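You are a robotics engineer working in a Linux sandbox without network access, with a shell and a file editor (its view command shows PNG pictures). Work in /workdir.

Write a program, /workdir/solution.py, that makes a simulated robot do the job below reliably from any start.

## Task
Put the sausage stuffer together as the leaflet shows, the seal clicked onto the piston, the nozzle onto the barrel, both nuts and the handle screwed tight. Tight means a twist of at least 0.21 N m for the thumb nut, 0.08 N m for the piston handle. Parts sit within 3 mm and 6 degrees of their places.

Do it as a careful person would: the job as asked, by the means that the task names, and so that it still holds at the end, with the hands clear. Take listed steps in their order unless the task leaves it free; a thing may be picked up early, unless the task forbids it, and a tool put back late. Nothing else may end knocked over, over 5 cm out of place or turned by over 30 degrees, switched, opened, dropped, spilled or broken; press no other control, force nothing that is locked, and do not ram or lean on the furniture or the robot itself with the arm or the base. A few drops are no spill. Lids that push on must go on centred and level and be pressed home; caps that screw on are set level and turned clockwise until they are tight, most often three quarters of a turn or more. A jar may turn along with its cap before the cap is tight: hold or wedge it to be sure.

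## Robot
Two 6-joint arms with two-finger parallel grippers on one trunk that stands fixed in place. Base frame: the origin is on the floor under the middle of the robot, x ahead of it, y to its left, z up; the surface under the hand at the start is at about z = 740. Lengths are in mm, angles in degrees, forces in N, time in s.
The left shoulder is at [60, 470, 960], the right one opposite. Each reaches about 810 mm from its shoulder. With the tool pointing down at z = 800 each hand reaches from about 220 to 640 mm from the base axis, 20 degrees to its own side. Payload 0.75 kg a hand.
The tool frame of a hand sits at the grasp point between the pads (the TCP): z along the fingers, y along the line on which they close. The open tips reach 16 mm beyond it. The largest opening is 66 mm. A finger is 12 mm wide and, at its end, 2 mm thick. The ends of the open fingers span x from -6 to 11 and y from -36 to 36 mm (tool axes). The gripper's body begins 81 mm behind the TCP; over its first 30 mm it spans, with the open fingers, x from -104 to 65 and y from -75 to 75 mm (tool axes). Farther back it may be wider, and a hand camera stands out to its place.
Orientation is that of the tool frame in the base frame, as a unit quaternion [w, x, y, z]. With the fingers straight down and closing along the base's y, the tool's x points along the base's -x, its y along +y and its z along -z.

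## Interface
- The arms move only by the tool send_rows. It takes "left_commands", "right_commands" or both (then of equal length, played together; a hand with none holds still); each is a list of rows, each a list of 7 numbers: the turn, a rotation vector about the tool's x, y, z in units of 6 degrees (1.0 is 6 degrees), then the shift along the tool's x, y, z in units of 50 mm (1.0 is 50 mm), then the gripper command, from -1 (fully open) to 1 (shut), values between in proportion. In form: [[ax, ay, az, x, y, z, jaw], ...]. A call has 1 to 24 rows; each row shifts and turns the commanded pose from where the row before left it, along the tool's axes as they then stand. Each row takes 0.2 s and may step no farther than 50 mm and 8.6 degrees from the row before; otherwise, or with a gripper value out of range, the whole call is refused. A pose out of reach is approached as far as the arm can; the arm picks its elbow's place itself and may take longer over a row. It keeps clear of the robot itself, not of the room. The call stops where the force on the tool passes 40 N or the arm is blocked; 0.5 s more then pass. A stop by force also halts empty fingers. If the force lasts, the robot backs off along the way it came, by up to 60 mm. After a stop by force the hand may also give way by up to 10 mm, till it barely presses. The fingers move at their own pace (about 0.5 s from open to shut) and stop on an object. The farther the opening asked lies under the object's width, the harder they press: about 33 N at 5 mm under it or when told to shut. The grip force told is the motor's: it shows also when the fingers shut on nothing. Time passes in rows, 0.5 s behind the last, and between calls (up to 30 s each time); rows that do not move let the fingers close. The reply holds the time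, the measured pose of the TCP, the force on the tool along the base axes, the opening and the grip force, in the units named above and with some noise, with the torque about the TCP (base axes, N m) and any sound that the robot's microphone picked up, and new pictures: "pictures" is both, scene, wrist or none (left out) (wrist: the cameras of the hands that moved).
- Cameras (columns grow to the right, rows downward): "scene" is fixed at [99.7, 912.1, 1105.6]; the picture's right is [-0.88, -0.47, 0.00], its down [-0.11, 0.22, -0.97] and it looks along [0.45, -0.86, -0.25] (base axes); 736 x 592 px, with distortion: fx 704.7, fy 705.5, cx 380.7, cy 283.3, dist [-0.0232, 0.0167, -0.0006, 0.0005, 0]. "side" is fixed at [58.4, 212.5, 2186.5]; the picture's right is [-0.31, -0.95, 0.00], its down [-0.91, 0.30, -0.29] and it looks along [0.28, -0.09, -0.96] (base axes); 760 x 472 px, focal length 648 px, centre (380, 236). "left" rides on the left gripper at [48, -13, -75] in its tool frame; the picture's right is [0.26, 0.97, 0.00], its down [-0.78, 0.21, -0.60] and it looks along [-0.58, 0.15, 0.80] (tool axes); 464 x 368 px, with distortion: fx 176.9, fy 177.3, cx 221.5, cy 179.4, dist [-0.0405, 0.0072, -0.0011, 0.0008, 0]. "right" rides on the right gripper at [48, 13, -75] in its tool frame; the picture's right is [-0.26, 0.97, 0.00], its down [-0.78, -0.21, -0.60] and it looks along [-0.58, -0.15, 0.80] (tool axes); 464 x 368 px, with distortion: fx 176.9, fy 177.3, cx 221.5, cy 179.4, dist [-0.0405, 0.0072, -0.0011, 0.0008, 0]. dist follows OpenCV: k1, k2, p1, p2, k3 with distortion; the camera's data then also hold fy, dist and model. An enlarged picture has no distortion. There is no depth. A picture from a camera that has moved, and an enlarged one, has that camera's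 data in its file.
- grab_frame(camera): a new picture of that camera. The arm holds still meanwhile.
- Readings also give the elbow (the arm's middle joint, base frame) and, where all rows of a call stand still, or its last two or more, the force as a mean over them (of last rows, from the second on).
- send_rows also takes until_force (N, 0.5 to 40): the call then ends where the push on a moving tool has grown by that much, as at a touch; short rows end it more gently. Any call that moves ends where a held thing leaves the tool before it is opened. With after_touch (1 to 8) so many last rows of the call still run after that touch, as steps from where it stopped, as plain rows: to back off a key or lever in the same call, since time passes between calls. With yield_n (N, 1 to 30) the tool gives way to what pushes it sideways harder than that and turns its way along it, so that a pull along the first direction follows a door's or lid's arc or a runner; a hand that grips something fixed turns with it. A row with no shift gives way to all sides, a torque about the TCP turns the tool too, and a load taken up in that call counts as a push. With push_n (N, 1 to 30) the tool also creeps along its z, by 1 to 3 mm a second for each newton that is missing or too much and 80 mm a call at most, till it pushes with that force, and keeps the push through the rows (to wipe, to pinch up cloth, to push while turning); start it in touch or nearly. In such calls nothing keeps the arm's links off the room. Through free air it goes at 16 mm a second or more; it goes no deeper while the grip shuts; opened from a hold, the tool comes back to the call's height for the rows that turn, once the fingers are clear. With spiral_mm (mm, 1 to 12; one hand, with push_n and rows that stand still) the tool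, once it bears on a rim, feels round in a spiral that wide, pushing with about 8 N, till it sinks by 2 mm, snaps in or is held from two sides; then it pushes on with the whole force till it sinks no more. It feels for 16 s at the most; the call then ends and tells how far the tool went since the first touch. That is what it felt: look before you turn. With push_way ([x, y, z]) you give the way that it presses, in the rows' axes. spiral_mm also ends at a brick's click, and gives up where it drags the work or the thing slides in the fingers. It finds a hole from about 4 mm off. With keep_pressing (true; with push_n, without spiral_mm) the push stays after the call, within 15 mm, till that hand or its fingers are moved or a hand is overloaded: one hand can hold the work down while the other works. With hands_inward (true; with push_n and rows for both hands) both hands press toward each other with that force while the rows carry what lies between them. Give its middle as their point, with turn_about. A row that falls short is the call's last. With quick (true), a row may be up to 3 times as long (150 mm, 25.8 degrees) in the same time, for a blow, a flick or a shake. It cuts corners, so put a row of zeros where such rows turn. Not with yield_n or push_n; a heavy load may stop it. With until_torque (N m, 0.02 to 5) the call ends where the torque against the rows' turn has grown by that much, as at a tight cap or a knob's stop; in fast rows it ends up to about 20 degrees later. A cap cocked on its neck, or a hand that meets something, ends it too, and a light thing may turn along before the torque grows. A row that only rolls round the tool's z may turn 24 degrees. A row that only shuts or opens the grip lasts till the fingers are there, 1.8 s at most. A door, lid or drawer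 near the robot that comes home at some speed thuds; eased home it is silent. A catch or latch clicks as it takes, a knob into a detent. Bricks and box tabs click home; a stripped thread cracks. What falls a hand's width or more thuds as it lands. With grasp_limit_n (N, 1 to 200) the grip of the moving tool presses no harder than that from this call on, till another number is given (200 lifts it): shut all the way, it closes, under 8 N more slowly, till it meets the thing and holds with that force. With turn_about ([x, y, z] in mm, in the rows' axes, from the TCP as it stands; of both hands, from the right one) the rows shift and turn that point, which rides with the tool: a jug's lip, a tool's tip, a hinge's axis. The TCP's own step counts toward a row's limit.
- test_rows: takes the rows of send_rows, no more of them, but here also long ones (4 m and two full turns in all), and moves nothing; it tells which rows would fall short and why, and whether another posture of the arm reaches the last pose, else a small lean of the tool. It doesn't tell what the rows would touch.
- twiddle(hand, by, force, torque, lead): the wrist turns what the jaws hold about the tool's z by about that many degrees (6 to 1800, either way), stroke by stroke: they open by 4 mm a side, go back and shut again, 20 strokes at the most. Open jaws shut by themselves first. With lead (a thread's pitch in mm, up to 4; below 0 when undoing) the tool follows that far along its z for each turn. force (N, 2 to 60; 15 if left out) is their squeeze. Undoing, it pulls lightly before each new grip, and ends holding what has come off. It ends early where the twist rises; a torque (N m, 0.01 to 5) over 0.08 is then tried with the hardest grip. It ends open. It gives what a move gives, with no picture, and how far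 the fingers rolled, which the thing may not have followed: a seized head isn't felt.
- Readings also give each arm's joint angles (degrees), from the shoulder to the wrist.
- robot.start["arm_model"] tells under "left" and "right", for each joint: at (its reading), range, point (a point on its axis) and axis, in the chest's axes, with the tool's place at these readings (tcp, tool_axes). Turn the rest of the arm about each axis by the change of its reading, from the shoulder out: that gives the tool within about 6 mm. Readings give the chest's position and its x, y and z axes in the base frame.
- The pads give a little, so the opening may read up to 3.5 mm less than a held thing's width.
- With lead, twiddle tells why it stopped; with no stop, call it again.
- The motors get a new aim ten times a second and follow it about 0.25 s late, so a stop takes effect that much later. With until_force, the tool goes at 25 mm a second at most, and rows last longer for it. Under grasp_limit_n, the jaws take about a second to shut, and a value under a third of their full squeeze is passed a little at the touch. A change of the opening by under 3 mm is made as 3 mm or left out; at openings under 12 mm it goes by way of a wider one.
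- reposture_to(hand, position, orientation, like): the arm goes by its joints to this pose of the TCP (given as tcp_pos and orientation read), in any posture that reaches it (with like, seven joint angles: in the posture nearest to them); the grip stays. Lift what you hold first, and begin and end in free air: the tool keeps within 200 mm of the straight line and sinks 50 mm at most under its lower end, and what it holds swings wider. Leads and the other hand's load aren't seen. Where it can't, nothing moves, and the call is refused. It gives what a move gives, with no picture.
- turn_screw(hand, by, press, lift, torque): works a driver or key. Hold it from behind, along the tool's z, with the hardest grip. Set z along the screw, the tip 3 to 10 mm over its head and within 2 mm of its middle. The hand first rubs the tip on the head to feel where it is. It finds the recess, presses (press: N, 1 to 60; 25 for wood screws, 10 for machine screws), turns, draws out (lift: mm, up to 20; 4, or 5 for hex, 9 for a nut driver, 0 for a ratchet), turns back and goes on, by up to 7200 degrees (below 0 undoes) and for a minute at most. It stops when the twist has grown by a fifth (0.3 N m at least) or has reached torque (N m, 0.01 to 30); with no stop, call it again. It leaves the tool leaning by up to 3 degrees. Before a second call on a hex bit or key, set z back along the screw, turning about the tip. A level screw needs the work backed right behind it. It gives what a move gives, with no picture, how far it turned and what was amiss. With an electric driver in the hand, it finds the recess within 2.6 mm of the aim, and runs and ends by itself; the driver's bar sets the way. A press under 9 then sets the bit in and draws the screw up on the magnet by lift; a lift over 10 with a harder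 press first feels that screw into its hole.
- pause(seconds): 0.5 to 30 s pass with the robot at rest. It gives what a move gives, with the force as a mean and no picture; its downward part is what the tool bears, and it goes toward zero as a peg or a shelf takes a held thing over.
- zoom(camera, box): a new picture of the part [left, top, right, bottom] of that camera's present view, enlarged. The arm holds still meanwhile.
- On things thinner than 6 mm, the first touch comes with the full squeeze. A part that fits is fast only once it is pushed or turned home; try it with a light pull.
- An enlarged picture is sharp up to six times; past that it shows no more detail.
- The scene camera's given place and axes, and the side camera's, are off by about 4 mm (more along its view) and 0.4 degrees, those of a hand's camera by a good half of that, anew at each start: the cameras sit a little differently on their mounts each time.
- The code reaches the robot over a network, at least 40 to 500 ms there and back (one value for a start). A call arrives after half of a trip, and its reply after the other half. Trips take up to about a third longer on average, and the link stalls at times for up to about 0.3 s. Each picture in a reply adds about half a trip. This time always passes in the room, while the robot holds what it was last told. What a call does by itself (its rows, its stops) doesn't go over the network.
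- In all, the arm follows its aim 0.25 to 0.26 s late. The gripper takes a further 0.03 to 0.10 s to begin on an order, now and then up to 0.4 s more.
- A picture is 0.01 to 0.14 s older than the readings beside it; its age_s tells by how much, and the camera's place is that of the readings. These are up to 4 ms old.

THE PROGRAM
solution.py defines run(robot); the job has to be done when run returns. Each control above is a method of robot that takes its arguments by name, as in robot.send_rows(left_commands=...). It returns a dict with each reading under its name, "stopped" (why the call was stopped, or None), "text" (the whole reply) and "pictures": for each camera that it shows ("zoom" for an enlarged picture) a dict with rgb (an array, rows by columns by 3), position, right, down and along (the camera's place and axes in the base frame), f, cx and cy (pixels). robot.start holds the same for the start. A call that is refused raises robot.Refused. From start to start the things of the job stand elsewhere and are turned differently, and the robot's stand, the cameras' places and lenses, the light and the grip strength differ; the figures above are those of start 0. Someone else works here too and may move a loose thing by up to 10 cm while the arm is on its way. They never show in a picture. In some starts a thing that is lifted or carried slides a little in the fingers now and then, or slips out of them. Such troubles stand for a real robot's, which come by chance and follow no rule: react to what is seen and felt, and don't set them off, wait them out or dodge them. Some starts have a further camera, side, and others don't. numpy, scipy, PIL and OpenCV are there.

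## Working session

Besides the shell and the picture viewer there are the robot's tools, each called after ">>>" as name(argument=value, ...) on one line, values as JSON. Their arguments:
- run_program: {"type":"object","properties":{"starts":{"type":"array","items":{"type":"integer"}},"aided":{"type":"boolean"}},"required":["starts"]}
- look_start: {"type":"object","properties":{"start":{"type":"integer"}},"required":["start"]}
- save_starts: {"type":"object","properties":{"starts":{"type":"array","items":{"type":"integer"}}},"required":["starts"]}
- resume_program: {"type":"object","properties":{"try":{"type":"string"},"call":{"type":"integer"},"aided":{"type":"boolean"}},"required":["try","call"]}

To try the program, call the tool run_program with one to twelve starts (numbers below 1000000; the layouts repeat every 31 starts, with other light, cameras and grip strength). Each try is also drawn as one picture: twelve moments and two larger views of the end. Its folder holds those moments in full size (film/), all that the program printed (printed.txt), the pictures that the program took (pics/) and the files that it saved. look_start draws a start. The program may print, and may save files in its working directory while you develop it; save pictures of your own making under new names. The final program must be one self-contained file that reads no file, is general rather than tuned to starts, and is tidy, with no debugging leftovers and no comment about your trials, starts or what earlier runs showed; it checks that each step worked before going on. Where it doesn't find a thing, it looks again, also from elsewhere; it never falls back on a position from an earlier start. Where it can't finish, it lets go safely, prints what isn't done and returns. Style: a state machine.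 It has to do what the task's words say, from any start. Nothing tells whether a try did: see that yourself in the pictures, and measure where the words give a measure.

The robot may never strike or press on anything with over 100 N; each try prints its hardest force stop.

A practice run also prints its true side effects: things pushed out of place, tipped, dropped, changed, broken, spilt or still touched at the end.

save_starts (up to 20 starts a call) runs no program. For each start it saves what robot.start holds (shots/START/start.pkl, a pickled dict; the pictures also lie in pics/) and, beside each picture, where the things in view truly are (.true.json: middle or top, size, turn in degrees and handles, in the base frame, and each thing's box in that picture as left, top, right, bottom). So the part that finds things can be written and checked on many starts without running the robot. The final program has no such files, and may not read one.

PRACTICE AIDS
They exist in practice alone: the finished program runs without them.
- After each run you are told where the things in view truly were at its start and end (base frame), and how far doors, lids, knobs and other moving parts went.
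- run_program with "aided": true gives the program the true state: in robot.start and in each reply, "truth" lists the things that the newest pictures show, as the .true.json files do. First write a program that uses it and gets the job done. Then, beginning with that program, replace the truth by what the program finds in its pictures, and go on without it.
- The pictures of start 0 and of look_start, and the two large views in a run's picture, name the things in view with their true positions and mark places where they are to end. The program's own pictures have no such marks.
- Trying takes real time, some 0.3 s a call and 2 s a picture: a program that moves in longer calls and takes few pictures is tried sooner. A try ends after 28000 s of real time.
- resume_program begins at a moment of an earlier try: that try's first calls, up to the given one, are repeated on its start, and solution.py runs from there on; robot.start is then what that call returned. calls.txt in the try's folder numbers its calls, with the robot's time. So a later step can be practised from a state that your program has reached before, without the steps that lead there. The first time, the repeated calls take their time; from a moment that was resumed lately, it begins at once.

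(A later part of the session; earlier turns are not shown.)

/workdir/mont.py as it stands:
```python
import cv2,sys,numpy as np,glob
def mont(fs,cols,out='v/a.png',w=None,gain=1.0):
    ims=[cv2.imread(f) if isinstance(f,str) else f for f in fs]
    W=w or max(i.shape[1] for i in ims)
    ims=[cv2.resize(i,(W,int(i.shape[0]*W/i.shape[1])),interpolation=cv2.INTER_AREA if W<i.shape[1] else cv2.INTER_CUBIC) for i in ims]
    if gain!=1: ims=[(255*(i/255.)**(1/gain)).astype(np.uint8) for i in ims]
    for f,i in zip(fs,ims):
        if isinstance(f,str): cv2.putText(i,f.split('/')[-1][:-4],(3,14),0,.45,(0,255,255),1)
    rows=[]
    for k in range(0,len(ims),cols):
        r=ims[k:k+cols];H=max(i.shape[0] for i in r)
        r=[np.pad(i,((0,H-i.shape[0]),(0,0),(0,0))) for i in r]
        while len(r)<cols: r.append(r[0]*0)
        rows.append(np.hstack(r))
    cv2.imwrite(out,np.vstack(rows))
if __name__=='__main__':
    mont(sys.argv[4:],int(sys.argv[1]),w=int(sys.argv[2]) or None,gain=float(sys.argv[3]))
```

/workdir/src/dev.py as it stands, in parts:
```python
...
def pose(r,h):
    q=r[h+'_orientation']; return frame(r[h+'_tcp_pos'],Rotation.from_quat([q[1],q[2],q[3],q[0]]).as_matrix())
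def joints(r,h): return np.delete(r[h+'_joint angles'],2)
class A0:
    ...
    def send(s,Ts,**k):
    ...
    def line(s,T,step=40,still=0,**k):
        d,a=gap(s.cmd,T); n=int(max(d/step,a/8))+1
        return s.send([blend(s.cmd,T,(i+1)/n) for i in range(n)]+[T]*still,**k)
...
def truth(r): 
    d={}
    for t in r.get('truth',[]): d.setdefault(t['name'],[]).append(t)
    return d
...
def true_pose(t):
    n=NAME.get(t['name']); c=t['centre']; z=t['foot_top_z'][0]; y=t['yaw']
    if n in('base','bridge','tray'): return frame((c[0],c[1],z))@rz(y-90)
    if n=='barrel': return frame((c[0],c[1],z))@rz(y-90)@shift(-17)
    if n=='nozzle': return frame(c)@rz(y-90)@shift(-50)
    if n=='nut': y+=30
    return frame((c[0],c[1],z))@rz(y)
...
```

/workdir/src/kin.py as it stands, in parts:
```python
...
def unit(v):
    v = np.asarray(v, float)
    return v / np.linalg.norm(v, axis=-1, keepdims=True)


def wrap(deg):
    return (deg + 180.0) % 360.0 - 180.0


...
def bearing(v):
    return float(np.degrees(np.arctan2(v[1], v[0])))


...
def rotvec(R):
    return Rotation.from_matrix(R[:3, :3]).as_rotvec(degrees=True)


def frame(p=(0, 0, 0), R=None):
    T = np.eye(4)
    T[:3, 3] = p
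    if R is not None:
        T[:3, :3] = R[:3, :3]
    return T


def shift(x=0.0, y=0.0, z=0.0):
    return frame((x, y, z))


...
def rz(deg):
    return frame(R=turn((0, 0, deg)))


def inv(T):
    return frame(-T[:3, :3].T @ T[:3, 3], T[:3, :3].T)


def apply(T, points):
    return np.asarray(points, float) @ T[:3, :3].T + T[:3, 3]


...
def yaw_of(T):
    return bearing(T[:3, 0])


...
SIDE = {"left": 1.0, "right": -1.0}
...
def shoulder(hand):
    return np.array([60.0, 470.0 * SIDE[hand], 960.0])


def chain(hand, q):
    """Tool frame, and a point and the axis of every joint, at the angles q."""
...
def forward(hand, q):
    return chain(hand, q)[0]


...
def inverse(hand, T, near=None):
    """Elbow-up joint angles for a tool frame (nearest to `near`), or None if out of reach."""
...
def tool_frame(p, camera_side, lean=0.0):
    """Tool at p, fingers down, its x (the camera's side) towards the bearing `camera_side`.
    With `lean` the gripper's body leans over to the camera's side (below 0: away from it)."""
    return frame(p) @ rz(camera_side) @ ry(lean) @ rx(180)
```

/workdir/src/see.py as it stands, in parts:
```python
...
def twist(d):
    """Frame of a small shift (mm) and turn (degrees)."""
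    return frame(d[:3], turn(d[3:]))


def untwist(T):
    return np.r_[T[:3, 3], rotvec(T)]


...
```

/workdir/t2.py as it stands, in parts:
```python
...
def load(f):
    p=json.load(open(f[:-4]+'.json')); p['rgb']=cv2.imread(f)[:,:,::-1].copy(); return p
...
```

```bash
cd /workdir; cat > t6.py <<'E'
import sys; sys.path.insert(0,'src')
from dev import *; from see import *; from parts import *
from scipy.optimize import least_squares
D=pickle.load(open('calfit.pkl','rb'))
def grav(h,q):
    tool,P,A=chain(h,q)
    ms=[(1,.8,(P[1]+P[2])/2),(2,.6,P[2]+.35*(P[3]-P[2])),(3,.4,P[2]+.8*(P[3]-P[2])),(4,.15,apply(tool,(0,0,-160))),(5,.65,apply(tool,(-10,0,-100)))]
    return np.array([sum(np.cross((p-P[j])/1000,[0,0,-9.81*m])@A[j] for k,m,p in ms if k>=j) for j in range(6)])
def run(s,blocks,show=False):
    data=[]
    for h in SIDE:
        for r,C,T,H,sh,B in D[(s,h)]:
            q=inverse(h,pose(r,h),joints(r,h)); data.append((h,q,inv(pose(r,h))@C,T,np.linalg.cholesky(H).T,B,grav(h,q)))
    names=list(blocks); n=sum(len(blocks[k]) for k in names); sd=np.concatenate([blocks[k] for k in names])
    def unpack(x,h):
        o=3+(n if h=='right' else 0); P={}
        for k in names: P[k]=x[o:o+len(blocks[k])]; o+=len(blocks[k])
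        return P
    def res(x,raw=False):
        out=[]
        for h,q,M,T,L,B,tau in data:
            P=unpack(x,h); z=np.zeros(6)
            qq=q+P.get('off',z)+P.get('flex',z)*tau+P.get('lash',z)*np.tanh(tau/.02)+P.get('scale',z)*np.radians(q)+P.get('sin',z)*np.sin(np.radians(q))+P.get('cos',z)*np.cos(np.radians(q))
            S=frame(shoulder(h)); F=S@twist(P.get('root',z))@inv(S)@forward(h,qq)
            if 'len' in P:
                t,pp,ax=chain(h,qq); F=frame(P['len'][0]*unit(pp[2]-pp[1])+P['len'][1]*unit(pp[3]-pp[2]))@F
            C=F@M@twist(P.get('mount',z))
            e=untwist(inv(T)@inv(C)@B@shift(x[0],x[1])@rz(x[2]))
            out.append(e if raw else L@e)
        return np.array(out) if raw else np.r_[np.concatenate(out),x[:3]/.3,x[3:]/np.r_[sd,sd]]
    f=least_squares(res,np.zeros(3+2*n),loss='soft_l1',f_scale=2)
    e=res(f.x,True); print(s,names,'cost %.0f'%(2*f.cost),'rms',np.sqrt((e**2).mean(0)),'base',f.x[:3])
    if show:
        for h in SIDE: print('   ',h,{k:np.round(v,2).tolist() for k,v in unpack(f.x,h).items()})
    return e
o=dict(off=[2.]*6,mount=[3,3,3,.3,.3,.3])
if __name__=='__main__':
  for s in (17,24,25):
    run(s,o,1)
    run(s,{**o,'flex':[.5,.5,.5,1,1,1]},1)
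    run(s,{**o,'flex':[.5,.5,.5,1,1,1],'lash':[.3]*6},1)
    run(s,{**o,'flex':[.5,.5,.5,1,1,1],'root':[3,3,3,.5,.5,.5]})
    run(s,{**o,'flex':[.5,.5,.5,1,1,1],'len':[2,2]})
    run(s,{**o,'flex':[.5,.5,.5,1,1,1],'scale':[1]*6})
    run(s,{**o,'flex':[.5,.5,.5,1,1,1],'sin':[1]*6,'cos':[1]*6})
E
python3 t6.py
```

```text
17 ['off', 'mount'] cost 600 rms [0.94 0.89 1.21 0.32 0.35 0.24] base [ 1.3  -4.4  -0.45]
    left {'off': [-0.04, -0.2, 0.68, 1.74, -1.02, -3.62], 'mount': [-0.67, 1.33, -4.73, -0.04, 0.12, 0.2]}
    right {'off': [0.89, 0.53, -0.21, -3.9, 1.68, -0.75], 'mount': [-1.39, -0.32, 2.12, -0.2, 0.21, 0.17]}
17 ['off', 'mount', 'flex'] cost 479 rms [0.65 0.87 1.   0.37 0.32 0.26] base [ 1.36 -2.33 -0.28]
    left {'off': [-0.25, -0.04, 0.7, 1.77, -0.9, -3.55], 'mount': [-0.73, 1.31, -4.82, -0.06, 0.13, 0.22], 'flex': [0.0, -0.03, -0.01, 0.33, -0.15, -0.69]}
    right {'off': [0.91, 1.12, 0.2, -3.89, 1.72, -0.86], 'mount': [-2.03, -0.76, 3.22, -0.13, 0.31, 0.23], 'flex': [0.0, -0.06, -0.21, 0.25, 0.63, -0.44]}
17 ['off', 'mount', 'flex', 'lash'] cost 457 rms [0.6  0.86 0.98 0.35 0.32 0.26] base [ 1.21 -2.44 -0.25]
    left {'off': [-0.25, -0.02, 0.61, 1.79, -0.9, -3.57], 'mount': [-0.8, 1.34, -4.77, -0.06, 0.13, 0.22], 'flex': [0.0, -0.03, 0.02, 0.47, -0.34, 0.09], 'lash': [-0.0, -0.0, 0.01, -0.02, 0.03, -0.13]}
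    right {'off': [0.92, 1.17, -0.07, -3.88, 1.71, -0.9], 'mount': [-1.93, -0.78, 2.9, -0.18, 0.3, 0.21], 'flex': [0.0, -0.07, -0.14, 0.45, 0.41, -0.11], 'lash': [0.0, 0.03, -0.0, -0.05, 0.05, -0.05]}
17 ['off', 'mount', 'flex', 'root'] cost 299 rms [0.52 0.7  0.94 0.26 0.28 0.24] base [ 0.01 -0.05 -0.1 ]
17 ['off', 'mount', 'flex', 'len'] cost 425 rms [0.63 0.83 0.88 0.31 0.33 0.26] base [ 0.59 -0.49 -0.17]
17 ['off', 'mount', 'flex', 'scale'] cost 418 rms [0.52 0.72 0.84 0.35 0.33 0.28] base [ 0.39 -2.92 -0.3 ]
17 ['off', 'mount', 'flex', 'sin', 'cos'] cost 372 rms [0.46 0.64 0.8  0.35 0.34 0.27] base [ 0.29 -2.18 -0.29]
24 ['off', 'mount'] cost 713 rms [0.78 0.75 1.15 0.24 0.34 0.44] base [-6.23  2.4   0.44]
    left {'off': [-0.62, 0.25, 0.79, 0.08, -1.58, 0.18], 'mount': [-2.51, 2.02, -5.39, -0.22, 0.14, 0.2]}
    right {'off': [-2.5, -0.4, 0.28, 6.76, -1.24, -0.17], 'mount': [-2.96, 1.19, 0.92, 0.09, 0.28, 0.18]}
24 ['off', 'mount', 'flex'] cost 630 rms [0.69 0.77 0.97 0.24 0.29 0.38] base [-4.52  2.07  0.35]
    left {'off': [-0.38, -0.12, 0.21, -0.01, -1.72, 0.23], 'mount': [-2.54, 1.91, -5.15, -0.22, 0.14, 0.2], 'flex': [0.0, 0.03, 0.2, -0.04, 0.06, -0.08]}
    right {'off': [-2.43, -1.42, 2.24, 6.78, -1.48, -0.12], 'mount': [-2.97, 0.98, 1.29, 0.08, 0.29, 0.17], 'flex': [0.0, 0.08, -0.34, 0.2, 0.26, 1.32]}
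24 ['off', 'mount', 'flex', 'lash'] cost 609 rms [0.69 0.78 0.99 0.23 0.3  0.36] base [-4.13  2.17  0.32]
    left {'off': [-0.35, -0.08, 0.26, -0.0, -1.71, 0.21], 'mount': [-2.46, 1.84, -5.04, -0.21, 0.13, 0.19], 'flex': [-0.0, 0.03, 0.18, -0.16, 0.02, 0.07], 'lash': [-0.0, -0.0, 0.01, 0.04, 0.01, -0.03]}
    right {'off': [-2.45, -1.5, 1.74, 6.8, -1.45, -0.14], 'mount': [-3.07, 0.73, 1.49, 0.06, 0.31, 0.17], 'flex': [0.0, 0.08, -0.21, 0.43, 0.38, 0.15], 'lash': [-0.0, -0.03, 0.04, -0.04, -0.04, 0.16]}
24 ['off', 'mount', 'flex', 'root'] cost 263 rms [0.47 0.79 1.05 0.18 0.15 0.22] base [-0.05  0.03  0.16]
24 ['off', 'mount', 'flex', 'len'] cost 523 rms [0.78 0.82 1.18 0.19 0.27 0.3 ] base [-1.72  1.05  0.22]
24 ['off', 'mount', 'flex', 'scale'] cost 458 rms [0.56 0.8  1.06 0.27 0.27 0.28] base [-2.02  0.27  0.34]
24 ['off', 'mount', 'flex', 'sin', 'cos'] cost 446 rms [0.54 0.81 0.99 0.27 0.26 0.29] base [-1.72  0.22  0.35]
25 ['off', 'mount'] cost 467 rms [1.05 0.89 1.2  0.32 0.24 0.46] base [ 2.67 -1.73  0.89]
    left {'off': [-0.46, 0.24, 0.32, -0.97, 0.61, 0.62], 'mount': [-1.22, 0.76, -3.46, -0.16, 0.17, 0.11]}
    right {'off': [0.83, 0.56, -0.2, -0.57, -1.47, 1.52], 'mount': [-0.27, 2.03, 4.56, 0.17, 0.02, 0.06]}
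25 ['off', 'mount', 'flex'] cost 408 rms [1.13 0.74 1.36 0.25 0.24 0.44] base [ 2.52 -1.62  0.9 ]
    left {'off': [-0.45, -0.1, 0.94, -0.95, 0.53, 0.7], 'mount': [-1.39, -0.29, -1.91, -0.19, 0.18, 0.13], 'flex': [0.0, 0.01, -0.12, 0.39, 0.72, 0.95]}
    right {'off': [0.81, 0.43, -0.23, -0.54, -1.4, 1.52], 'mount': [-0.18, 1.53, 5.61, 0.19, 0.03, 0.04], 'flex': [-0.0, -0.01, 0.01, 0.41, 0.21, -0.07]}
25 ['off', 'mount', 'flex', 'lash'] cost 395 rms [1.16 0.71 1.35 0.24 0.24 0.44] base [ 2.11 -1.77  0.87]
    left {'off': [-0.45, 0.02, 0.94, -0.96, 0.55, 0.69], 'mount': [-1.26, -0.4, -1.8, -0.19, 0.17, 0.13], 'flex': [-0.0, 0.0, -0.15, 0.24, 0.81, 0.11], 'lash': [-0.0, 0.0, 0.02, 0.04, -0.01, 0.12]}
    right {'off': [0.75, 0.38, -0.55, -0.53, -1.4, 1.5], 'mount': [-0.21, 1.45, 5.76, 0.19, 0.04, 0.05], 'flex': [-0.0, -0.01, 0.11, 0.55, 0.35, -0.01], 'lash': [-0.0, 0.01, -0.01, -0.01, -0.03, -0.01]}
25 ['off', 'mount', 'flex', 'root'] cost 253 rms [0.95 0.59 1.31 0.21 0.22 0.46] base [ 0.02 -0.01  0.5 ]
25 ['off', 'mount', 'flex', 'len'] cost 405 rms [1.14 0.74 1.35 0.26 0.24 0.44] base [ 2.36 -1.38  0.9 ]
25 ['off', 'mount', 'flex', 'scale'] cost 321 rms [1.07 0.63 1.27 0.24 0.23 0.45] base [ 0.38 -0.27  0.83]
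25 ['off', 'mount', 'flex', 'sin', 'cos'] cost 315 rms [1.05 0.63 1.25 0.23 0.23 0.46] base [ 0.34 -0.18  0.83]
```

```bash
cd /workdir; cat > t7.py <<'E'
from t6 import *
for s in (17,24,25):
    r={**o,'root':[4,4,4,.7,.7,.01]}
    run(s,r,1)
    run(s,{**r,'flex':[.5,.1,.1,.5,.5,1]},1)
    run(s,{**r,'len':[2,2]},1)
    run(s,{**r,'lash':[.3]*6})
    run(s,{**r,'scale':[.5]*6})
    run(s,{**o,'root':[4,4,4,.01,.01,.01]})
    run(s,{**o,'root':[.01,.01,.01,.7,.7,.01]})
E
python3 t7.py
```

```text
17 ['off', 'mount', 'root'] cost 340 rms [0.64 0.72 1.01 0.22 0.29 0.23] base [-0.   -0.04 -0.08]
    left {'off': [-0.44, -1.0, 0.79, 1.71, -0.97, -3.7], 'mount': [-1.32, 1.11, -3.93, -0.0, 0.22, 0.26], 'root': [-0.87, 2.16, 1.16, 0.29, 0.76, 0.0]}
    right {'off': [1.16, -1.24, 0.09, -3.95, 1.87, -0.87], 'mount': [-0.71, -0.46, 2.06, -0.23, 0.09, 0.08], 'root': [5.17, 4.16, -0.61, -0.91, 1.11, 0.0]}
17 ['off', 'mount', 'root', 'flex'] cost 296 rms [0.52 0.69 0.94 0.26 0.29 0.24] base [ 0.01 -0.03 -0.09]
    left {'off': [-0.47, -0.48, 0.69, 1.7, -0.85, -3.69], 'mount': [-1.31, 1.02, -4.26, -0.04, 0.21, 0.26], 'root': [-1.72, 2.51, 1.08, 0.31, 0.74, 0.0], 'flex': [-0.0, -0.04, -0.06, -0.09, -0.0, 0.06]}
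    right {'off': [1.11, -0.43, -0.03, -3.97, 1.79, -0.91], 'mount': [-0.95, -0.26, 1.96, -0.18, 0.13, 0.11], 'root': [3.39, 2.56, 1.07, -0.94, 1.16, 0.0], 'flex': [0.0, -0.04, -0.09, -0.34, 0.15, -0.11]}
17 ['off', 'mount', 'root', 'len'] cost 277 rms [0.55 0.6  0.71 0.23 0.3  0.24] base [ 0.01 -0.01 -0.1 ]
    left {'off': [-0.46, -0.82, 0.72, 1.7, -0.87, -3.69], 'mount': [-1.23, 0.52, -3.34, -0.02, 0.2, 0.25], 'root': [-2.57, 3.81, 0.79, 0.14, 0.59, 0.0], 'len': [0.98, 1.78]}
    right {'off': [1.1, -0.26, -0.15, -3.94, 1.87, -0.87], 'mount': [-0.7, -1.15, 3.12, -0.2, 0.1, 0.07], 'root': [1.68, -0.05, 0.41, -0.28, 0.72, 0.0], 'len': [1.83, 3.07]}
17 ['off', 'mount', 'root', 'lash'] cost 318 rms [0.56 0.73 1.03 0.22 0.3  0.23] base [-0.   -0.04 -0.06]
17 ['off', 'mount', 'root', 'scale'] cost 256 rms [0.46 0.57 0.73 0.22 0.3  0.27] base [ 0.01 -0.04 -0.08]
17 ['off', 'mount', 'root'] cost 516 rms [0.9  0.89 1.16 0.31 0.36 0.22] base [ 0.01 -0.03 -0.11]
17 ['off', 'mount', 'root'] cost 419 rms [0.68 0.72 1.09 0.22 0.29 0.25] base [ 0.12 -5.44 -0.39]
24 ['off', 'mount', 'root'] cost 312 rms [0.59 0.82 1.07 0.19 0.16 0.22] base [-0.03  0.01  0.16]
    left {'off': [0.19, 0.1, 0.77, 0.13, -1.59, 0.34], 'mount': [-1.9, 1.31, -4.88, -0.28, 0.07, 0.07], 'root': [-1.28, 1.98, 0.13, 0.39, -0.41, -0.0]}
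    right {'off': [-2.34, -0.4, 0.19, 6.7, -1.27, -0.08], 'mount': [-2.55, 1.38, 1.14, 0.14, 0.21, 0.16], 'root': [-5.39, -3.96, -1.58, 0.22, 0.16, -0.0]}
24 ['off', 'mount', 'root', 'flex'] cost 273 rms [0.49 0.79 1.05 0.18 0.15 0.22] base [-0.03  0.02  0.14]
    left {'off': [0.2, 0.53, 0.62, 0.07, -1.62, 0.32], 'mount': [-1.78, 1.2, -4.53, -0.27, 0.05, 0.05], 'root': [-1.99, 2.73, 1.01, 0.3, -0.43, -0.0], 'flex': [0.0, -0.02, -0.01, -0.1, 0.27, 0.55]}
    right {'off': [-2.33, -0.79, 1.8, 6.73, -1.4, -0.06], 'mount': [-2.45, 1.2, 1.36, 0.14, 0.19, 0.14], 'root': [-5.29, -4.22, -0.82, 0.03, 0.25, -0.0], 'flex': [0.0, 0.02, -0.39, -0.1, 0.45, 2.29]}
24 ['off', 'mount', 'root', 'len'] cost 277 rms [0.48 0.67 0.76 0.19 0.16 0.21] base [-0.03  0.02  0.16]
    left {'off': [0.22, 0.4, 0.67, 0.14, -1.56, 0.33], 'mount': [-1.9, 0.63, -4.2, -0.3, 0.08, 0.05], 'root': [-2.51, 4.27, 0.42, 0.25, -0.54, -0.0], 'len': [1.76, 1.15]}
    right {'off': [-2.33, -0.46, 0.18, 6.69, -1.3, -0.07], 'mount': [-2.53, 1.18, 1.42, 0.14, 0.2, 0.16], 'root': [-5.52, -4.27, -1.76, 0.15, 0.22, -0.0], 'len': [0.99, -0.53]}
24 ['off', 'mount', 'root', 'lash'] cost 290 rms [0.54 0.82 1.07 0.19 0.15 0.22] base [-0.03  0.01  0.16]
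24 ['off', 'mount', 'root', 'scale'] cost 256 rms [0.43 0.66 0.82 0.18 0.15 0.2 ] base [-0.04  0.02  0.15]
24 ['off', 'mount', 'root'] cost 437 rms [0.72 0.81 1.09 0.2  0.33 0.25] base [-0.03  0.02  0.18]
24 ['off', 'mount', 'root'] cost 533 rms [0.56 0.8  1.26 0.21 0.25 0.33] base [-5.71  1.07  0.44]
25 ['off', 'mount', 'root'] cost 272 rms [0.96 0.62 1.28 0.22 0.22 0.47] base [0.   0.   0.39]
    left {'off': [0.15, -0.45, 0.4, -0.9, 0.85, 0.83], 'mount': [-0.86, 1.49, -4.28, -0.15, 0.11, 0.08], 'root': [4.46, -1.2, -3.8, 0.46, -0.17, -0.0]}
    right {'off': [0.34, -0.55, -0.08, -0.53, -1.36, 1.53], 'mount': [-0.13, 1.64, 4.99, 0.16, 0.0, 0.06], 'root': [-4.13, 0.44, -0.36, -0.7, 0.49, 0.0]}
25 ['off', 'mount', 'root', 'flex'] cost 254 rms [0.95 0.58 1.3  0.21 0.22 0.47] base [ 0.   -0.    0.39]
    left {'off': [0.14, -0.27, 1.04, -0.87, 0.87, 0.83], 'mount': [-0.88, 1.18, -3.95, -0.18, 0.11, 0.09], 'root': [4.25, -0.79, -3.22, 0.44, -0.21, -0.0], 'flex': [-0.0, -0.01, -0.19, 0.06, 0.24, 0.45]}
    right {'off': [0.35, -0.26, -0.3, -0.56, -1.34, 1.53], 'mount': [-0.19, 1.69, 4.87, 0.16, 0.01, 0.06], 'root': [-4.63, -0.09, -0.12, -0.71, 0.51, 0.0], 'flex': [-0.0, -0.02, 0.01, -0.16, -0.03, 0.65]}
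25 ['off', 'mount', 'root', 'len'] cost 259 rms [0.91 0.58 1.2  0.22 0.2  0.48] base [-0.   -0.01  0.38]
    left {'off': [0.14, -0.18, 0.28, -0.89, 0.97, 0.83], 'mount': [-0.57, 1.38, -3.92, -0.13, 0.07, 0.05], 'root': [3.32, 0.59, -4.48, 0.25, -0.33, -0.0], 'len': [0.78, 1.5]}
    right {'off': [0.35, -0.41, -0.1, -0.53, -1.37, 1.54], 'mount': [-0.05, 1.34, 5.39, 0.16, -0.01, 0.05], 'root': [-4.66, -0.42, -0.17, -0.62, 0.44, 0.0], 'len': [0.68, 0.5]}
25 ['off', 'mount', 'root', 'lash'] cost 270 rms [0.96 0.6  1.28 0.21 0.22 0.47] base [0.   0.   0.38]
25 ['off', 'mount', 'root', 'scale'] cost 231 rms [0.87 0.54 1.23 0.2  0.21 0.48] base [ 0.   -0.01  0.38]
25 ['off', 'mount', 'root'] cost 376 rms [1.08 0.75 1.23 0.28 0.28 0.47] base [0.   0.   0.43]
25 ['off', 'mount', 'root'] cost 326 rms [0.89 0.7  1.25 0.23 0.23 0.46] base [ 2.39 -0.33  0.89]
```

```bash
cd /workdir; cat > solution.py <<'E'
import sys; sys.path.insert(0,'/workdir/src')
from dev import *
def run(robot):
    B=true_pose(truth(robot.start)['stuffer base'][0]); h='left'; a=A0(robot,h); o=A0(robot,'right')
    def show(tag):
        r=robot.pause(seconds=1); a.last=r
        print(tag,'cmd',a.cmd[:3,3],'lag',a.T[:3,3]-a.cmd[:3,3],rotvec(a.T@inv(a.cmd)),'F',r[h+'_mean force'],r[h+'_ft_torque'],r[h+'_opening'],r[h+'_gripper_force'])
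    def tr():
        r=robot.grab_frame(camera='scene'); t=truth(r)['stuffer base'][0]; print('   base',t['centre'],t['yaw'],t.get('tilt'))
    o.line(tool_frame((330,-350,1050),180),still=1)
    p=apply(B,(-44,0,36)); side=min((yaw_of(B)+90,yaw_of(B)-90),key=lambda s:abs(wrap(s-bearing(shoulder(h)-p))))
    T=tool_frame(p,side); print(inverse(h,T))
    a.line(frame((0,0,200))@T,still=1); a.jaw=0; a.line(frame((0,0,40))@T,step=20,still=2); show('above'); a.line(frame((0,0,4))@T,step=10,still=1); show('down')
    a.jaw=1; a.send([a.cmd]*3); show('shut'); tr()
    for k in range(4):
        a.line(frame((0,0,10))@a.cmd,step=5,still=1); show('lift'); tr()
    a.line(frame((0,0,-25))@a.cmd,step=5,still=1); show('lower')
    for k in range(3):
        a.line(frame((-15,15,0))@a.cmd,step=5,still=1); show('drag'); tr()
    c=apply(B,(0,0,0))+[-45,45,0]
    for k in range(3):
        a.line(frame(c)@rz(20)@frame(-c)@a.cmd,step=5,still=1); show('turn'); tr()
    a.line(frame((0,0,-15))@a.cmd,step=5,still=1); show('lower')
    a.jaw=0; a.send([a.cmd]*3); show('open'); a.line(frame((0,0,200))@a.cmd,step=30,still=1); tr()
    # what the command does after a touch
    a.jaw=1; T=tool_frame((290,170,790),130); a.line(frame((0,0,160))@T); a.line(T,still=2); show('free')
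    r=a.line(frame((0,0,-60))@T,step=5,until_force=6); print(r['text']); show('touch'); show('touch')
    a.send([a.cmd]*2); show('zero rows')
    a.line(frame((0,0,30))@a.cmd,step=10,still=1); show('up30')
    r=a.send([a.cmd]*10,push_n=10); print(r['text']); show('push'); a.send([a.cmd]*2); show('zero rows')
    a.line(frame((0,0,30))@a.cmd,step=10,still=1); show('up30')
    a.line(frame((0,0,100))@a.cmd,step=30,still=1); show('up100')
E
```

```text
(no output)
```

>>> run_program(starts=[24], aided=true)

```text
start 24: the program ran to its end; ended at 96 s after 65 calls; force stops 0; side effects: none; picture: runs/010_start24/film.png
truly, at the start (base frame, mm): stuffer base middle [362.0, 10.0, 826.0], turned -52.0 degrees; stuffer barrel middle [433.0, 417.0, 799.0], turned -92.0 degrees; stuffer piston middle [427.0, -395.0, 836.0], turned -88.0 degrees; guide bridge middle [325.0, -338.0, 751.0], turned -88.0 degrees; sausage nozzle middle [307.0, 287.0, 764.0], turned -92.0 degrees; piston seal middle [423.0, -275.0, 750.0], turned -88.0 degrees; thumb nut middle [315.0, 447.0, 754.0], turned 81.0 degrees; thumb nut middle [410.0, -148.0, 750.0], turned 138.0 degrees; piston handle middle [227.0, -392.0, 759.0], turned -105.0 degrees; parts tray middle [368.0, 359.0, 752.0], turned -92.0 degrees; parts tray middle [340.0, -338.0, 745.0], turned -88.0 degrees; oregano shaker middle [595.0, -251.0, 786.0], turned -90.0 degrees
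truly, at the end (base frame, mm): stuffer base middle [320.0, 64.0, 826.0], turned -24.0 degrees; stuffer barrel middle [433.0, 417.0, 799.0], turned -92.0 degrees; stuffer piston middle [427.0, -395.0, 836.0], turned -88.0 degrees; guide bridge middle [325.0, -338.0, 751.0], turned -88.0 degrees; sausage nozzle middle [307.0, 287.0, 764.0], turned -92.0 degrees; piston seal middle [423.0, -275.0, 750.0], turned -88.0 degrees; thumb nut middle [315.0, 447.0, 754.0], turned 81.0 degrees; thumb nut middle [410.0, -148.0, 750.0], turned 138.0 degrees; piston handle middle [227.0, -392.0, 759.0], turned -105.0 degrees; parts tray middle [368.0, 359.0, 752.0], turned -92.0 degrees; parts tray middle [340.0, -338.0, 745.0], turned -88.0 degrees; fennel shaker middle [595.0, -327.0, 786.0], turned -90.0 degrees; parmesan shaker middle [595.0, -403.0, 786.0], turned -90.0 degrees; oregano shaker middle [595.0, -251.0, 786.0], turned -90.0 degrees; chili shaker middle [595.0, -479.0, 786.0], turned -90.0 degrees; parts tray middle [595.0, -365.0, 745.0], turned -90.0 degrees
0.2, 37.4, 2.7]
left_elbow: [179.1, 312.8, 1194.0]
right_tcp_pos: [330.7, -348.5, 1050.1]
right_orientation: [-0.004, 0.0, 1.0, 0.003]
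right_contact_force: [0.5, 0.9, -0.7]
right_ft_torque: [-0.01, -0.01, -0.02]
right_opening: 65.9
right_gripper_force: 0.1
right_joint angles: [23.8, -11.6, 0.0, 104.7, 0.5, 87.2, 23.8]
right_elbow: [58.0, -471.0, 1266.1]
left joints allow a turn about the tool's z of: [170.0, -170.0]
chest position: [0.0, 0.1, 960.0]
chest axes: [[1.0, 0.0, 0.0001], [0.0, 1.0, 0.0], [-0.0001, 0.0, 1.0]]
stopped in row 10 (left hand): the force on the tool changed by as much as was asked; the commanded pose now lies on the row's line, as far along as the tool got
touch cmd [290. 170. 730.] lag [ 1.3 -4.  28. ] [-0.3  -0.37 -0.31] F [-0.99, 0.89, 2.14] [-0.01, 0.03, 0.02] 0.0 25.3
touch cmd [290. 170. 730.] lag [ 1.3 -4.  28. ] [-0.3  -0.37 -0.31] F [-0.85, 0.86, 1.46] [0.0, 0.02, -0.04] 0.0 25.8
zero rows cmd [290. 170. 730.] lag [ 1.3 -4.  28. ] [-0.3  -0.37 -0.31] F [-0.74, 1.11, 1.36] [0.0, 0.01, 0.01] 0.0 26.1
up30 cmd [290. 170. 760.] lag [-0.2 -1.  22.1] [ 0.36 -0.04 -0.21] F [0.85, -0.81, -1.5] [-0.01, 0.01, 0.03] 0.0 25.6
clock: 84.7
left_tcp_pos: [292.1, 164.4, 757.7]
left_orientation: [0.008, 0.426, 0.905, -0.003]
left_contact_force: [-5.1, 7.4, 23.5]
left_mean force: [-0.95, 1.5, 4.83]
left_ft_torque: [0.29, 0.28, 0.01]
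left_opening: 0.0
left_gripper_force: 25.6
left_joint angles: [52.9, 28.8, 0.0, 113.4, -0.3, 36.9, 2.7]
left_elbow: [179.0, 313.1, 1194.0]
right_tcp_pos: [330.6, -348.6, 1049.9]
right_orientation: [-0.004, 0.0, 1.0, 0.003]
right_contact_force: [1.1, 0.2, 0.0]
right_mean force: [0.18, 0.27, 0.25]
right_ft_torque: [-0.02, -0.01, -0.02]
right_opening: 65.9
right_gripper_force: 0.1
right_joint angles: [23.8, -11.6, 0.0, 104.7, 0.5, 87.2, 23.8]
right_elbow: [58.0, -471.0, 1266.1]
left joints allow a turn about the tool's z of: [170.0, -170.0]
chest position: [-0.2, 0.1, 960.0]
chest axes: [[1.0, 0.0, 0.0003], [0.0, 1.0, 0.0], [-0.0003, 0.0, 1.0]]
push cmd [290. 170. 760.] lag [ 2.1 -5.6 -2.3] [-0.7  -0.69 -0.41] F [-5.75, 7.74, 24.15] [0.25, 0.28, 0.0] 0.0 26.0
zero rows cmd [290. 170. 760.] lag [ 2.1 -5.6 -2.3] [-0.64 -0.84 -0.41] F [-5.81, 7.85, 24.61] [0.29, 0.2, -0.07] 0.0 26.2
up30 cmd [290. 170. 790.] lag [  0.   -2.8 -17.8] [ 0.06 -0.15 -0.16] F [0.79, -1.52, -1.45] [0.0, -0.05, -0.02] 0.0 26.0
up100 cmd [290. 170. 890.] lag [ -2.1   1.8 -20.4] [0.51 0.27 0.1 ] F [0.03, 0.18, -1.38] [-0.02, -0.01, 0.01] 0.0 25.6
```

```bash
cd /workdir; grep -v "^left_\|^right_\|^chest" runs/010_start24/printed.txt | cut -c1-190
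```

```text
[52.13 52.29 61.43 -0.   66.28  0.13]
above cmd [396.67  37.09 816.  ] lag [ 3.13 -2.69  6.8 ] [-0.56 -0.36  0.05] F [0.04, -0.11, 0.91] [0.03, 0.02, -0.01] 33.1 0.1
down cmd [396.67  37.09 780.  ] lag [ 2.33 -2.49  5.7 ] [-0.56 -0.36  0.05] F [0.05, -0.44, 0.76] [0.01, 0.01, -0.01] 33.1 0.1
shut cmd [396.67  37.09 780.  ] lag [ 1.23 -3.09  5.7 ] [-0.61 -0.21 -0.1 ] F [0.07, 0.42, 4.29] [-0.1, 0.06, -0.17] 6.7 33.3
   base [362.0, 10.0, 826.0] -52.0 0
lift cmd [396.67  37.09 790.  ] lag [ 1.13 -2.89 -4.3 ] [-0.46 -0.16 -0.21] F [2.49, -3.13, -7.12] [-0.27, -0.03, -0.23] 6.7 33.2
   base [362.0, 10.0, 826.0] -52.0 0
lift cmd [396.67  37.09 800.  ] lag [ -0.47   0.21 -14.2 ] [ 0.35  0.46 -0.1 ] F [3.01, -3.7, -12.68] [-0.33, -0.15, -0.02] 6.7 32.9
   base [360.0, 12.0, 826.0] -50.0 0
lift cmd [396.67  37.09 810.  ] lag [ -2.47   3.61 -23.6 ] [1.22 1.19 0.3 ] F [3.03, -5.23, -16.31] [-0.32, -0.19, 0.21] 6.7 32.7
   base [359.0, 15.0, 826.0] -49.0 0
lift cmd [396.67  37.09 820.  ] lag [ -4.17   6.31 -32.4 ] [2.03 1.81 0.41] F [3.4, -5.76, -18.41] [-0.15, -0.27, 0.3] 6.8 33.4
   base [357.0, 17.0, 827.0] -48.0 1
lower cmd [396.67  37.09 795.  ] lag [-3.87  6.21 -8.9 ] [1.83 1.66 0.56] F [-3.67, 4.5, 2.99] [0.15, 0.27, 0.25] 6.7 33.2
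drag cmd [381.67  52.09 795.  ] lag [ 7.23 -3.29 -8.6 ] [-0.82 -0.37  0.92] F [11.06, -13.22, -7.31] [0.01, -0.14, 0.29] 6.8 33.4
   base [355.0, 22.0, 826.0] -47.0 0
drag cmd [366.67  67.09 795.  ] lag [ 9.43 -1.29 -8.2 ] [-0.82 -0.37  1.18] F [10.73, -11.57, -8.46] [-0.16, 0.03, 0.41] 7.6 33.3
   base [345.0, 36.0, 826.0] -42.0 0
drag cmd [351.67  82.09 795.  ] lag [12.03 -0.99 -7.7 ] [-0.87 -0.47  1.84] F [11.82, -11.94, -8.27] [-0.09, -0.02, 0.5] 8.4 32.8
   base [334.0, 50.0, 826.0] -39.0 0
turn cmd [340.32  92.31 795.  ] lag [12.68  1.39 -7.3 ] [-0.25 -0.88  0.2 ] F [10.12, -7.75, -7.23] [-0.23, 0.07, -0.28] 6.8 32.4
   base [327.0, 59.0, 826.0] -33.0 0
turn cmd [326.15  98.04 795.  ] lag [15.15  4.56 -6.  ] [ 0.11 -1.16 -0.74] F [11.06, -6.73, -6.18] [0.29, -0.16, -0.55] 8.2 32.7
   base [323.0, 63.0, 826.0] -29.0 0
turn cmd [310.88  98.57 795.  ] lag [18.62  7.43 -5.2 ] [ 0.88 -1.09 -0.89] F [8.88, -2.53, -3.25] [0.49, -0.16, -0.75] 10.8 33.2
   base [320.0, 64.0, 826.0] -24.0 0
lower cmd [310.88  98.57 780.  ] lag [18.02  7.43  9.5 ] [ 0.44 -1.35 -0.89] F [3.57, 6.78, 14.55] [0.63, 0.01, -0.71] 10.6 33.2
open cmd [310.88  98.57 780.  ] lag [17.32  7.13  9.2 ] [ 0.92 -1.66 -2.73] F [0.17, -0.06, -0.01] [0.03, 0.01, -0.02] 32.7 0.1
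   base [320.0, 64.0, 826.0] -24.0 0
free cmd [290. 170. 790.] lag [ 0.5 -3.3  2.7] [-0.35 -0.47 -0.16] F [-0.02, -0.06, 0.75] [0.0, -0.01, -0.01] 0.0 26.0
STOP stopped in row 10 (left hand): the force on the tool changed by as much as was asked; the commanded pose now lies on the row's line, as far along as the tool got
clock: 72.7
left joints allow a turn about the tool's z of: [170.0, -170.0]
stopped in row 10 (left hand): the force on the tool changed by as much as was asked; the commanded pose now lies on the row's line, as far along as the tool got
touch cmd [290. 170. 730.] lag [ 1.3 -4.  28. ] [-0.3  -0.37 -0.31] F [-0.99, 0.89, 2.14] [-0.01, 0.03, 0.02] 0.0 25.3
touch cmd [290. 170. 730.] lag [ 1.3 -4.  28. ] [-0.3  -0.37 -0.31] F [-0.85, 0.86, 1.46] [0.0, 0.02, -0.04] 0.0 25.8
zero rows cmd [290. 170. 730.] lag [ 1.3 -4.  28. ] [-0.3  -0.37 -0.31] F [-0.74, 1.11, 1.36] [0.0, 0.01, 0.01] 0.0 26.1
up30 cmd [290. 170. 760.] lag [-0.2 -1.  22.1] [ 0.36 -0.04 -0.21] F [0.85, -0.81, -1.5] [-0.01, 0.01, 0.03] 0.0 25.6
clock: 84.7
left joints allow a turn about the tool's z of: [170.0, -170.0]
push cmd [290. 170. 760.] lag [ 2.1 -5.6 -2.3] [-0.7  -0.69 -0.41] F [-5.75, 7.74, 24.15] [0.25, 0.28, 0.0] 0.0 26.0
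zero rows cmd [290. 170. 760.] lag [ 2.1 -5.6 -2.3] [-0.64 -0.84 -0.41] F [-5.81, 7.85, 24.61] [0.29, 0.2, -0.07] 0.0 26.2
up30 cmd [290. 170. 790.] lag [  0.   -2.8 -17.8] [ 0.06 -0.15 -0.16] F [0.79, -1.52, -1.45] [0.0, -0.05, -0.02] 0.0 26.0
up100 cmd [290. 170. 890.] lag [ -2.1   1.8 -20.4] [0.51 0.27 0.1 ] F [0.03, 0.18, -1.38] [-0.02, -0.01, 0.01] 0.0 25.6
```

```bash
cd /workdir; python3 - <<'E'
import sys; sys.path.insert(0,'src')
from dev import *
from mont import mont
st,out,shots=pickle.load(open('runs/008_start17/hys.pkl','rb'))
print(type(shots),len(shots))
for s in shots:
    print([type(x).__name__ if not isinstance(x,(str,int,float)) else x for x in s])
E
ls runs/00[4-8]*/pics | head -150 | tr '\n' ' '
```

```text
<class 'list'> 25
['hys', np.float64(0.0), 'dict']
['hys', np.float64(-1.0), 'dict']
['hys', np.float64(0.0), 'dict']
['hys', np.float64(1.0), 'dict']
['hys', np.float64(1.5), 'dict']
['hys', np.float64(0.0), 'dict']
['hys', np.float64(-1.0), 'dict']
['hys', np.float64(0.0), 'dict']
['hys', np.float64(1.0), 'dict']
['hys', np.float64(1.5), 'dict']
['grip', -1, 'dict']
['grip2', -1, 'dict']
['grip', -1, 'dict']
['grip2', -1, 'dict']
['grip', -1, 'dict']
['grip2', -1, 'dict']
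['grip', 1, 'dict']
['grip2', 1, 'dict']
['grip', 1, 'dict']
['grip2', 1, 'dict']
['fing', 1, 'dict']
['fing', 0.5, 'dict']
['fing', 0, 'dict']
['fing', -0.5, 'dict']
['fing', -1, 'dict']
runs/004_start0/pics: 000_left.json 000_left.png 000_right.json 000_right.png 000_scene.json 000_scene.png 000_side.json 000_side.png 001_zoom.json 001_zoom.png 002_zoom.json 002_zoom.png 003_zoom.json 003_zoom.png 004_zoom.json 004_zoom.png 005_zoom.json 005_zoom.png 006_zoom.json 006_zoom.png 007_zoom.json 007_zoom.png 008_zoom.json 008_zoom.png 009_zoom.json 009_zoom.png  runs/005_start0/pics: 000_left.json 000_left.png 000_right.json 000_right.png 000_scene.json 000_scene.png 000_side.json 000_side.png  runs/006_start0/pics: 000_left.json 000_left.png 000_right.json 000_right.png 000_scene.json 000_scene.png 000_side.json 000_side.png  runs/007_start24/pics: 000_left.json 000_left.png 000_right.json 000_right.png 000_scene.json 000_scene.png 000_side.json 000_side.png 009_zoom.json 009_zoom.png 010_zoom.json 010_zoom.png 013_zoom.json 013_zoom.png 014_zoom.json 014_zoom.png 023_zoom.json 023_zoom.png 024_zoom.json 024_zoom.png 027_zoom.json 027_zoom.png 028_zoom.json 028_zoom.png 037_zoom.json 037_zoom.png 038_zoom.json 038_zoom.png 041_zoom.json 041_zoom.png 042_zoom.json 042_zoom.png 052_zoom.json 052_zoom.png 053_zoom.json 053_zoom.png 055_zoom.json 055_zoom.png 056_zoom.json 056_zoom.png 068_zoom.json 068_zoom.png 069_zoom.json 069_zoom.png 072_zoom.json 072_zoom.png 073_zoom.json 073_zoom.png 082_zoom.json 082_zoom.png 083_zoom.json 083_zoom.png 086_zoom.json 086_zoom.png 087_zoom.json 087_zoom.png 096_zoom.json 096_zoom.png 097_zoom.json 097_zoom.png 100_zoom.json 100_zoom.png 101_zoom.json 101_zoom.png 110_zoom.json 110_zoom.png 111_zoom.json 111_zoom.png 114_zoom.json 114_zoom.png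 115_zoom.json 115_zoom.png 124_zoom.json 124_zoom.png 125_zoom.json 125_zoom.png 127_zoom.json 127_zoom.png 129_zoom.json 129_zoom.png  runs/008_start17/pics: 000_left.json 000_left.png 000_right.json 000_right.png 000_scene.json 000_scene.png 000_side.json 000_side.png 017_zoom.json 017_zoom.png 023_zoom.json 023_zoom.png 033_zoom.json 033_zoom.png 039_zoom.json 039_zoom.png 042_zoom.json 042_zoom.png 060_zoom.json 
```

```bash
cd /workdir; python3 - <<'E'
import sys; sys.path.insert(0,'src')
from dev import *
from mont import mont
st,out,shots=pickle.load(open('runs/008_start17/hys.pkl','rb'))
ims=[s[2]['rgb'][:,:,::-1].copy() for s in shots if s[0] in('grip','grip2')]
print([i.shape for i in ims]); mont(ims,4,w=480,gain=2.2,out='v/a.png')
ims=[s[2]['rgb'][:,:,::-1].copy() for s in shots if s[0]=='fing']; mont(ims,3,gain=2.0,out='v/b.png')
print([ (s[2]['f'],s[2]['cx'],s[2]['cy']) for s in shots if s[0]=='fing'])
E
```

```text
Traceback (most recent call last):
  File "<stdin>", line 5, in <module>
KeyError: 'rgb'
```

```bash
cd /workdir; python3 - <<'E'
import sys; sys.path.insert(0,'src')
from dev import *
st,out,shots=pickle.load(open('runs/008_start17/hys.pkl','rb'))
for s in (shots[10],shots[20]): print(list(s[2]))
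E
sed -n 1,200p runs/008_start17/calls.txt | tail -32 | cut -c1-200; ls runs/008_start17/pics/*.png | tr '\n' ' '; ls runs/008_start17
```

```text
['stopped', 'text', '2.16 times; it has an f, cx and cy of its own', 'pictures']
['stopped', 'text', '2.05 times; it has an f, cx and cy of its own', 'pictures']
70 63.3 s send_rows
71 63.4 s zoom
72 64.3 s send_rows
73 65.3 s send_rows
74 65.4 s zoom
75 68.2 s send_rows
76 68.2 s zoom
77 68.3 s zoom
78 72.0 s send_rows
79 72.0 s zoom
80 72.1 s zoom
81 75.7 s send_rows
82 75.8 s zoom
83 75.9 s zoom
84 77.7 s send_rows
85 77.8 s zoom
86 77.8 s zoom
87 81.5 s send_rows
88 81.5 s zoom
89 81.6 s zoom
90 83.0 s send_rows
91 83.1 s zoom
92 84.7 s send_rows
93 84.8 s zoom
94 86.3 s send_rows
95 86.4 s zoom
96 88.0 s send_rows
97 88.1 s zoom
98 89.7 s send_rows
99 89.7 s zoom
100 91.6 s send_rows
101 92.4 s send_rows
runs/008_start17/pics/000_left.png runs/008_start17/pics/000_right.png runs/008_start17/pics/000_scene.png runs/008_start17/pics/000_side.png runs/008_start17/pics/017_zoom.png runs/008_start17/pics/023_zoom.png runs/008_start17/pics/033_zoom.png runs/008_start17/pics/039_zoom.png runs/008_start17/pics/042_zoom.png runs/008_start17/pics/060_zoom.png runs/008_start17/pics/065_zoom.png runs/008_start17/pics/076_zoom.png runs/008_start17/pics/081_zoom.png runs/008_start17/pics/085_zoom.png runs/008_start17/pics/087_zoom.png runs/008_start17/pics/088_zoom.png runs/008_start17/pics/091_zoom.png runs/008_start17/pics/092_zoom.png runs/008_start17/pics/094_zoom.png runs/008_start17/pics/095_zoom.png runs/008_start17/pics/098_zoom.png runs/008_start17/pics/099_zoom.png runs/008_start17/pics/101_zoom.png runs/008_start17/pics/102_zoom.png runs/008_start17/pics/105_zoom.png runs/008_start17/pics/107_zoom.png runs/008_start17/pics/109_zoom.png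 runs/008_start17/pics/111_zoom.png runs/008_start17/pics/114_zoom.png calls.txt
film
film.png
hys.pkl
pics
printed.txt
solution.py
```

```bash
cd /workdir; python3 - <<'E'
import sys; sys.path.insert(0,'src')
from dev import *
from mont import mont
st,out,shots=pickle.load(open('runs/008_start17/hys.pkl','rb'))
z=lambda s:s[2]['pictures']['zoom']
ims=[z(s)['rgb'][:,:,::-1].copy() for s in shots if s[0] in('grip','grip2')]
print([i.shape for i in ims]); mont(ims,4,w=480,gain=2.2,out='v/a.png')
ims=[z(s)['rgb'][:,:,::-1].copy() for s in shots if s[0]=='fing']; mont(ims,3,gain=2.0,out='v/b.png')
print([ (z(s)['f'],z(s)['cx'],z(s)['cy']) for s in shots if s[0]=='fing'])
E
tail -25 runs/008_start17/solution.py
```

```text
[(589, 736, 3), (589, 736, 3), (589, 736, 3), (589, 736, 3), (589, 736, 3), (589, 736, 3), (589, 736, 3), (589, 736, 3), (589, 736, 3), (589, 736, 3)]
[(363.1, 214.1, 233.0), (363.1, 214.1, 233.0), (363.1, 214.1, 233.0), (363.1, 214.1, 233.0), (363.1, 214.1, 233.0)]
def run(robot):
    h='left'; a=A0(robot,h); out=[]; shots=[]
    try:
        for T in [tool_frame((340,170,1000),130,0), tool_frame((380,250,900),150,35)]:
            a.line(T,still=1); q=inverse(h,T)
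            seq=list(np.arange(0,1.6,.25))+list(np.arange(1.25,-1.6,-.25))+list(np.arange(-1.25,1.6,.25))
            for i,x in enumerate(seq):
                a.send([forward(h,q+x)]*2); out.append((q,x,a.q-q,a.last))
                if i in (12,16,24,28,30): shots.append(('hys',x,robot.zoom(camera=h,box=[130,10,330,170])))
        sc=robot.start['pictures']['scene']; C=cam_of(sc)
        P=np.array([330,230,960.])
        az=bearing(sc['position']-P)
        for side,jaw in [(az,-1),(az+90,-1),(az+180,-1),(az+180,1),(az+90,1)]:
            a.jaw=jaw; a.line(tool_frame(P,side),still=3)
            p=apply(inv(C),P+[0,0,90]); u=sc['cx']+sc['f']*p[0]/p[2]; v=sc['cy']+sc['f']*p[1]/p[2]
            shots.append(('grip',jaw,robot.zoom(camera='scene',box=[int(max(u-170,0)),int(max(v-135,0)),int(u+170),int(v+135)])))
            p=apply(inv(C),P+[0,0,30]); u=sc['cx']+sc['f']*p[0]/p[2]; v=sc['cy']+sc['f']*p[1]/p[2]
            shots.append(('grip2',jaw,robot.zoom(camera='scene',box=[int(u-80),int(v-64),int(u+80),int(v+64)])))
        for jaw in [1,.5,0,-.5,-1]:
            a.jaw=jaw; a.send([a.cmd]*4); shots.append(('fing',jaw,robot.zoom(camera=h,box=[120,70,340,245])))
            print(jaw,a.last['left_opening'])
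        r=robot.send_rows(left_commands=[[0,0,0,0,-1,0,-1]]*12); print(r['text'])
        r=robot.send_rows(left_commands=[[0,0,0,0,0,0,-1]]*1); print(r['left_tcp_pos'])
    finally:
        pickle.dump((robot.start,out,shots),open('hys.pkl','wb'))
```

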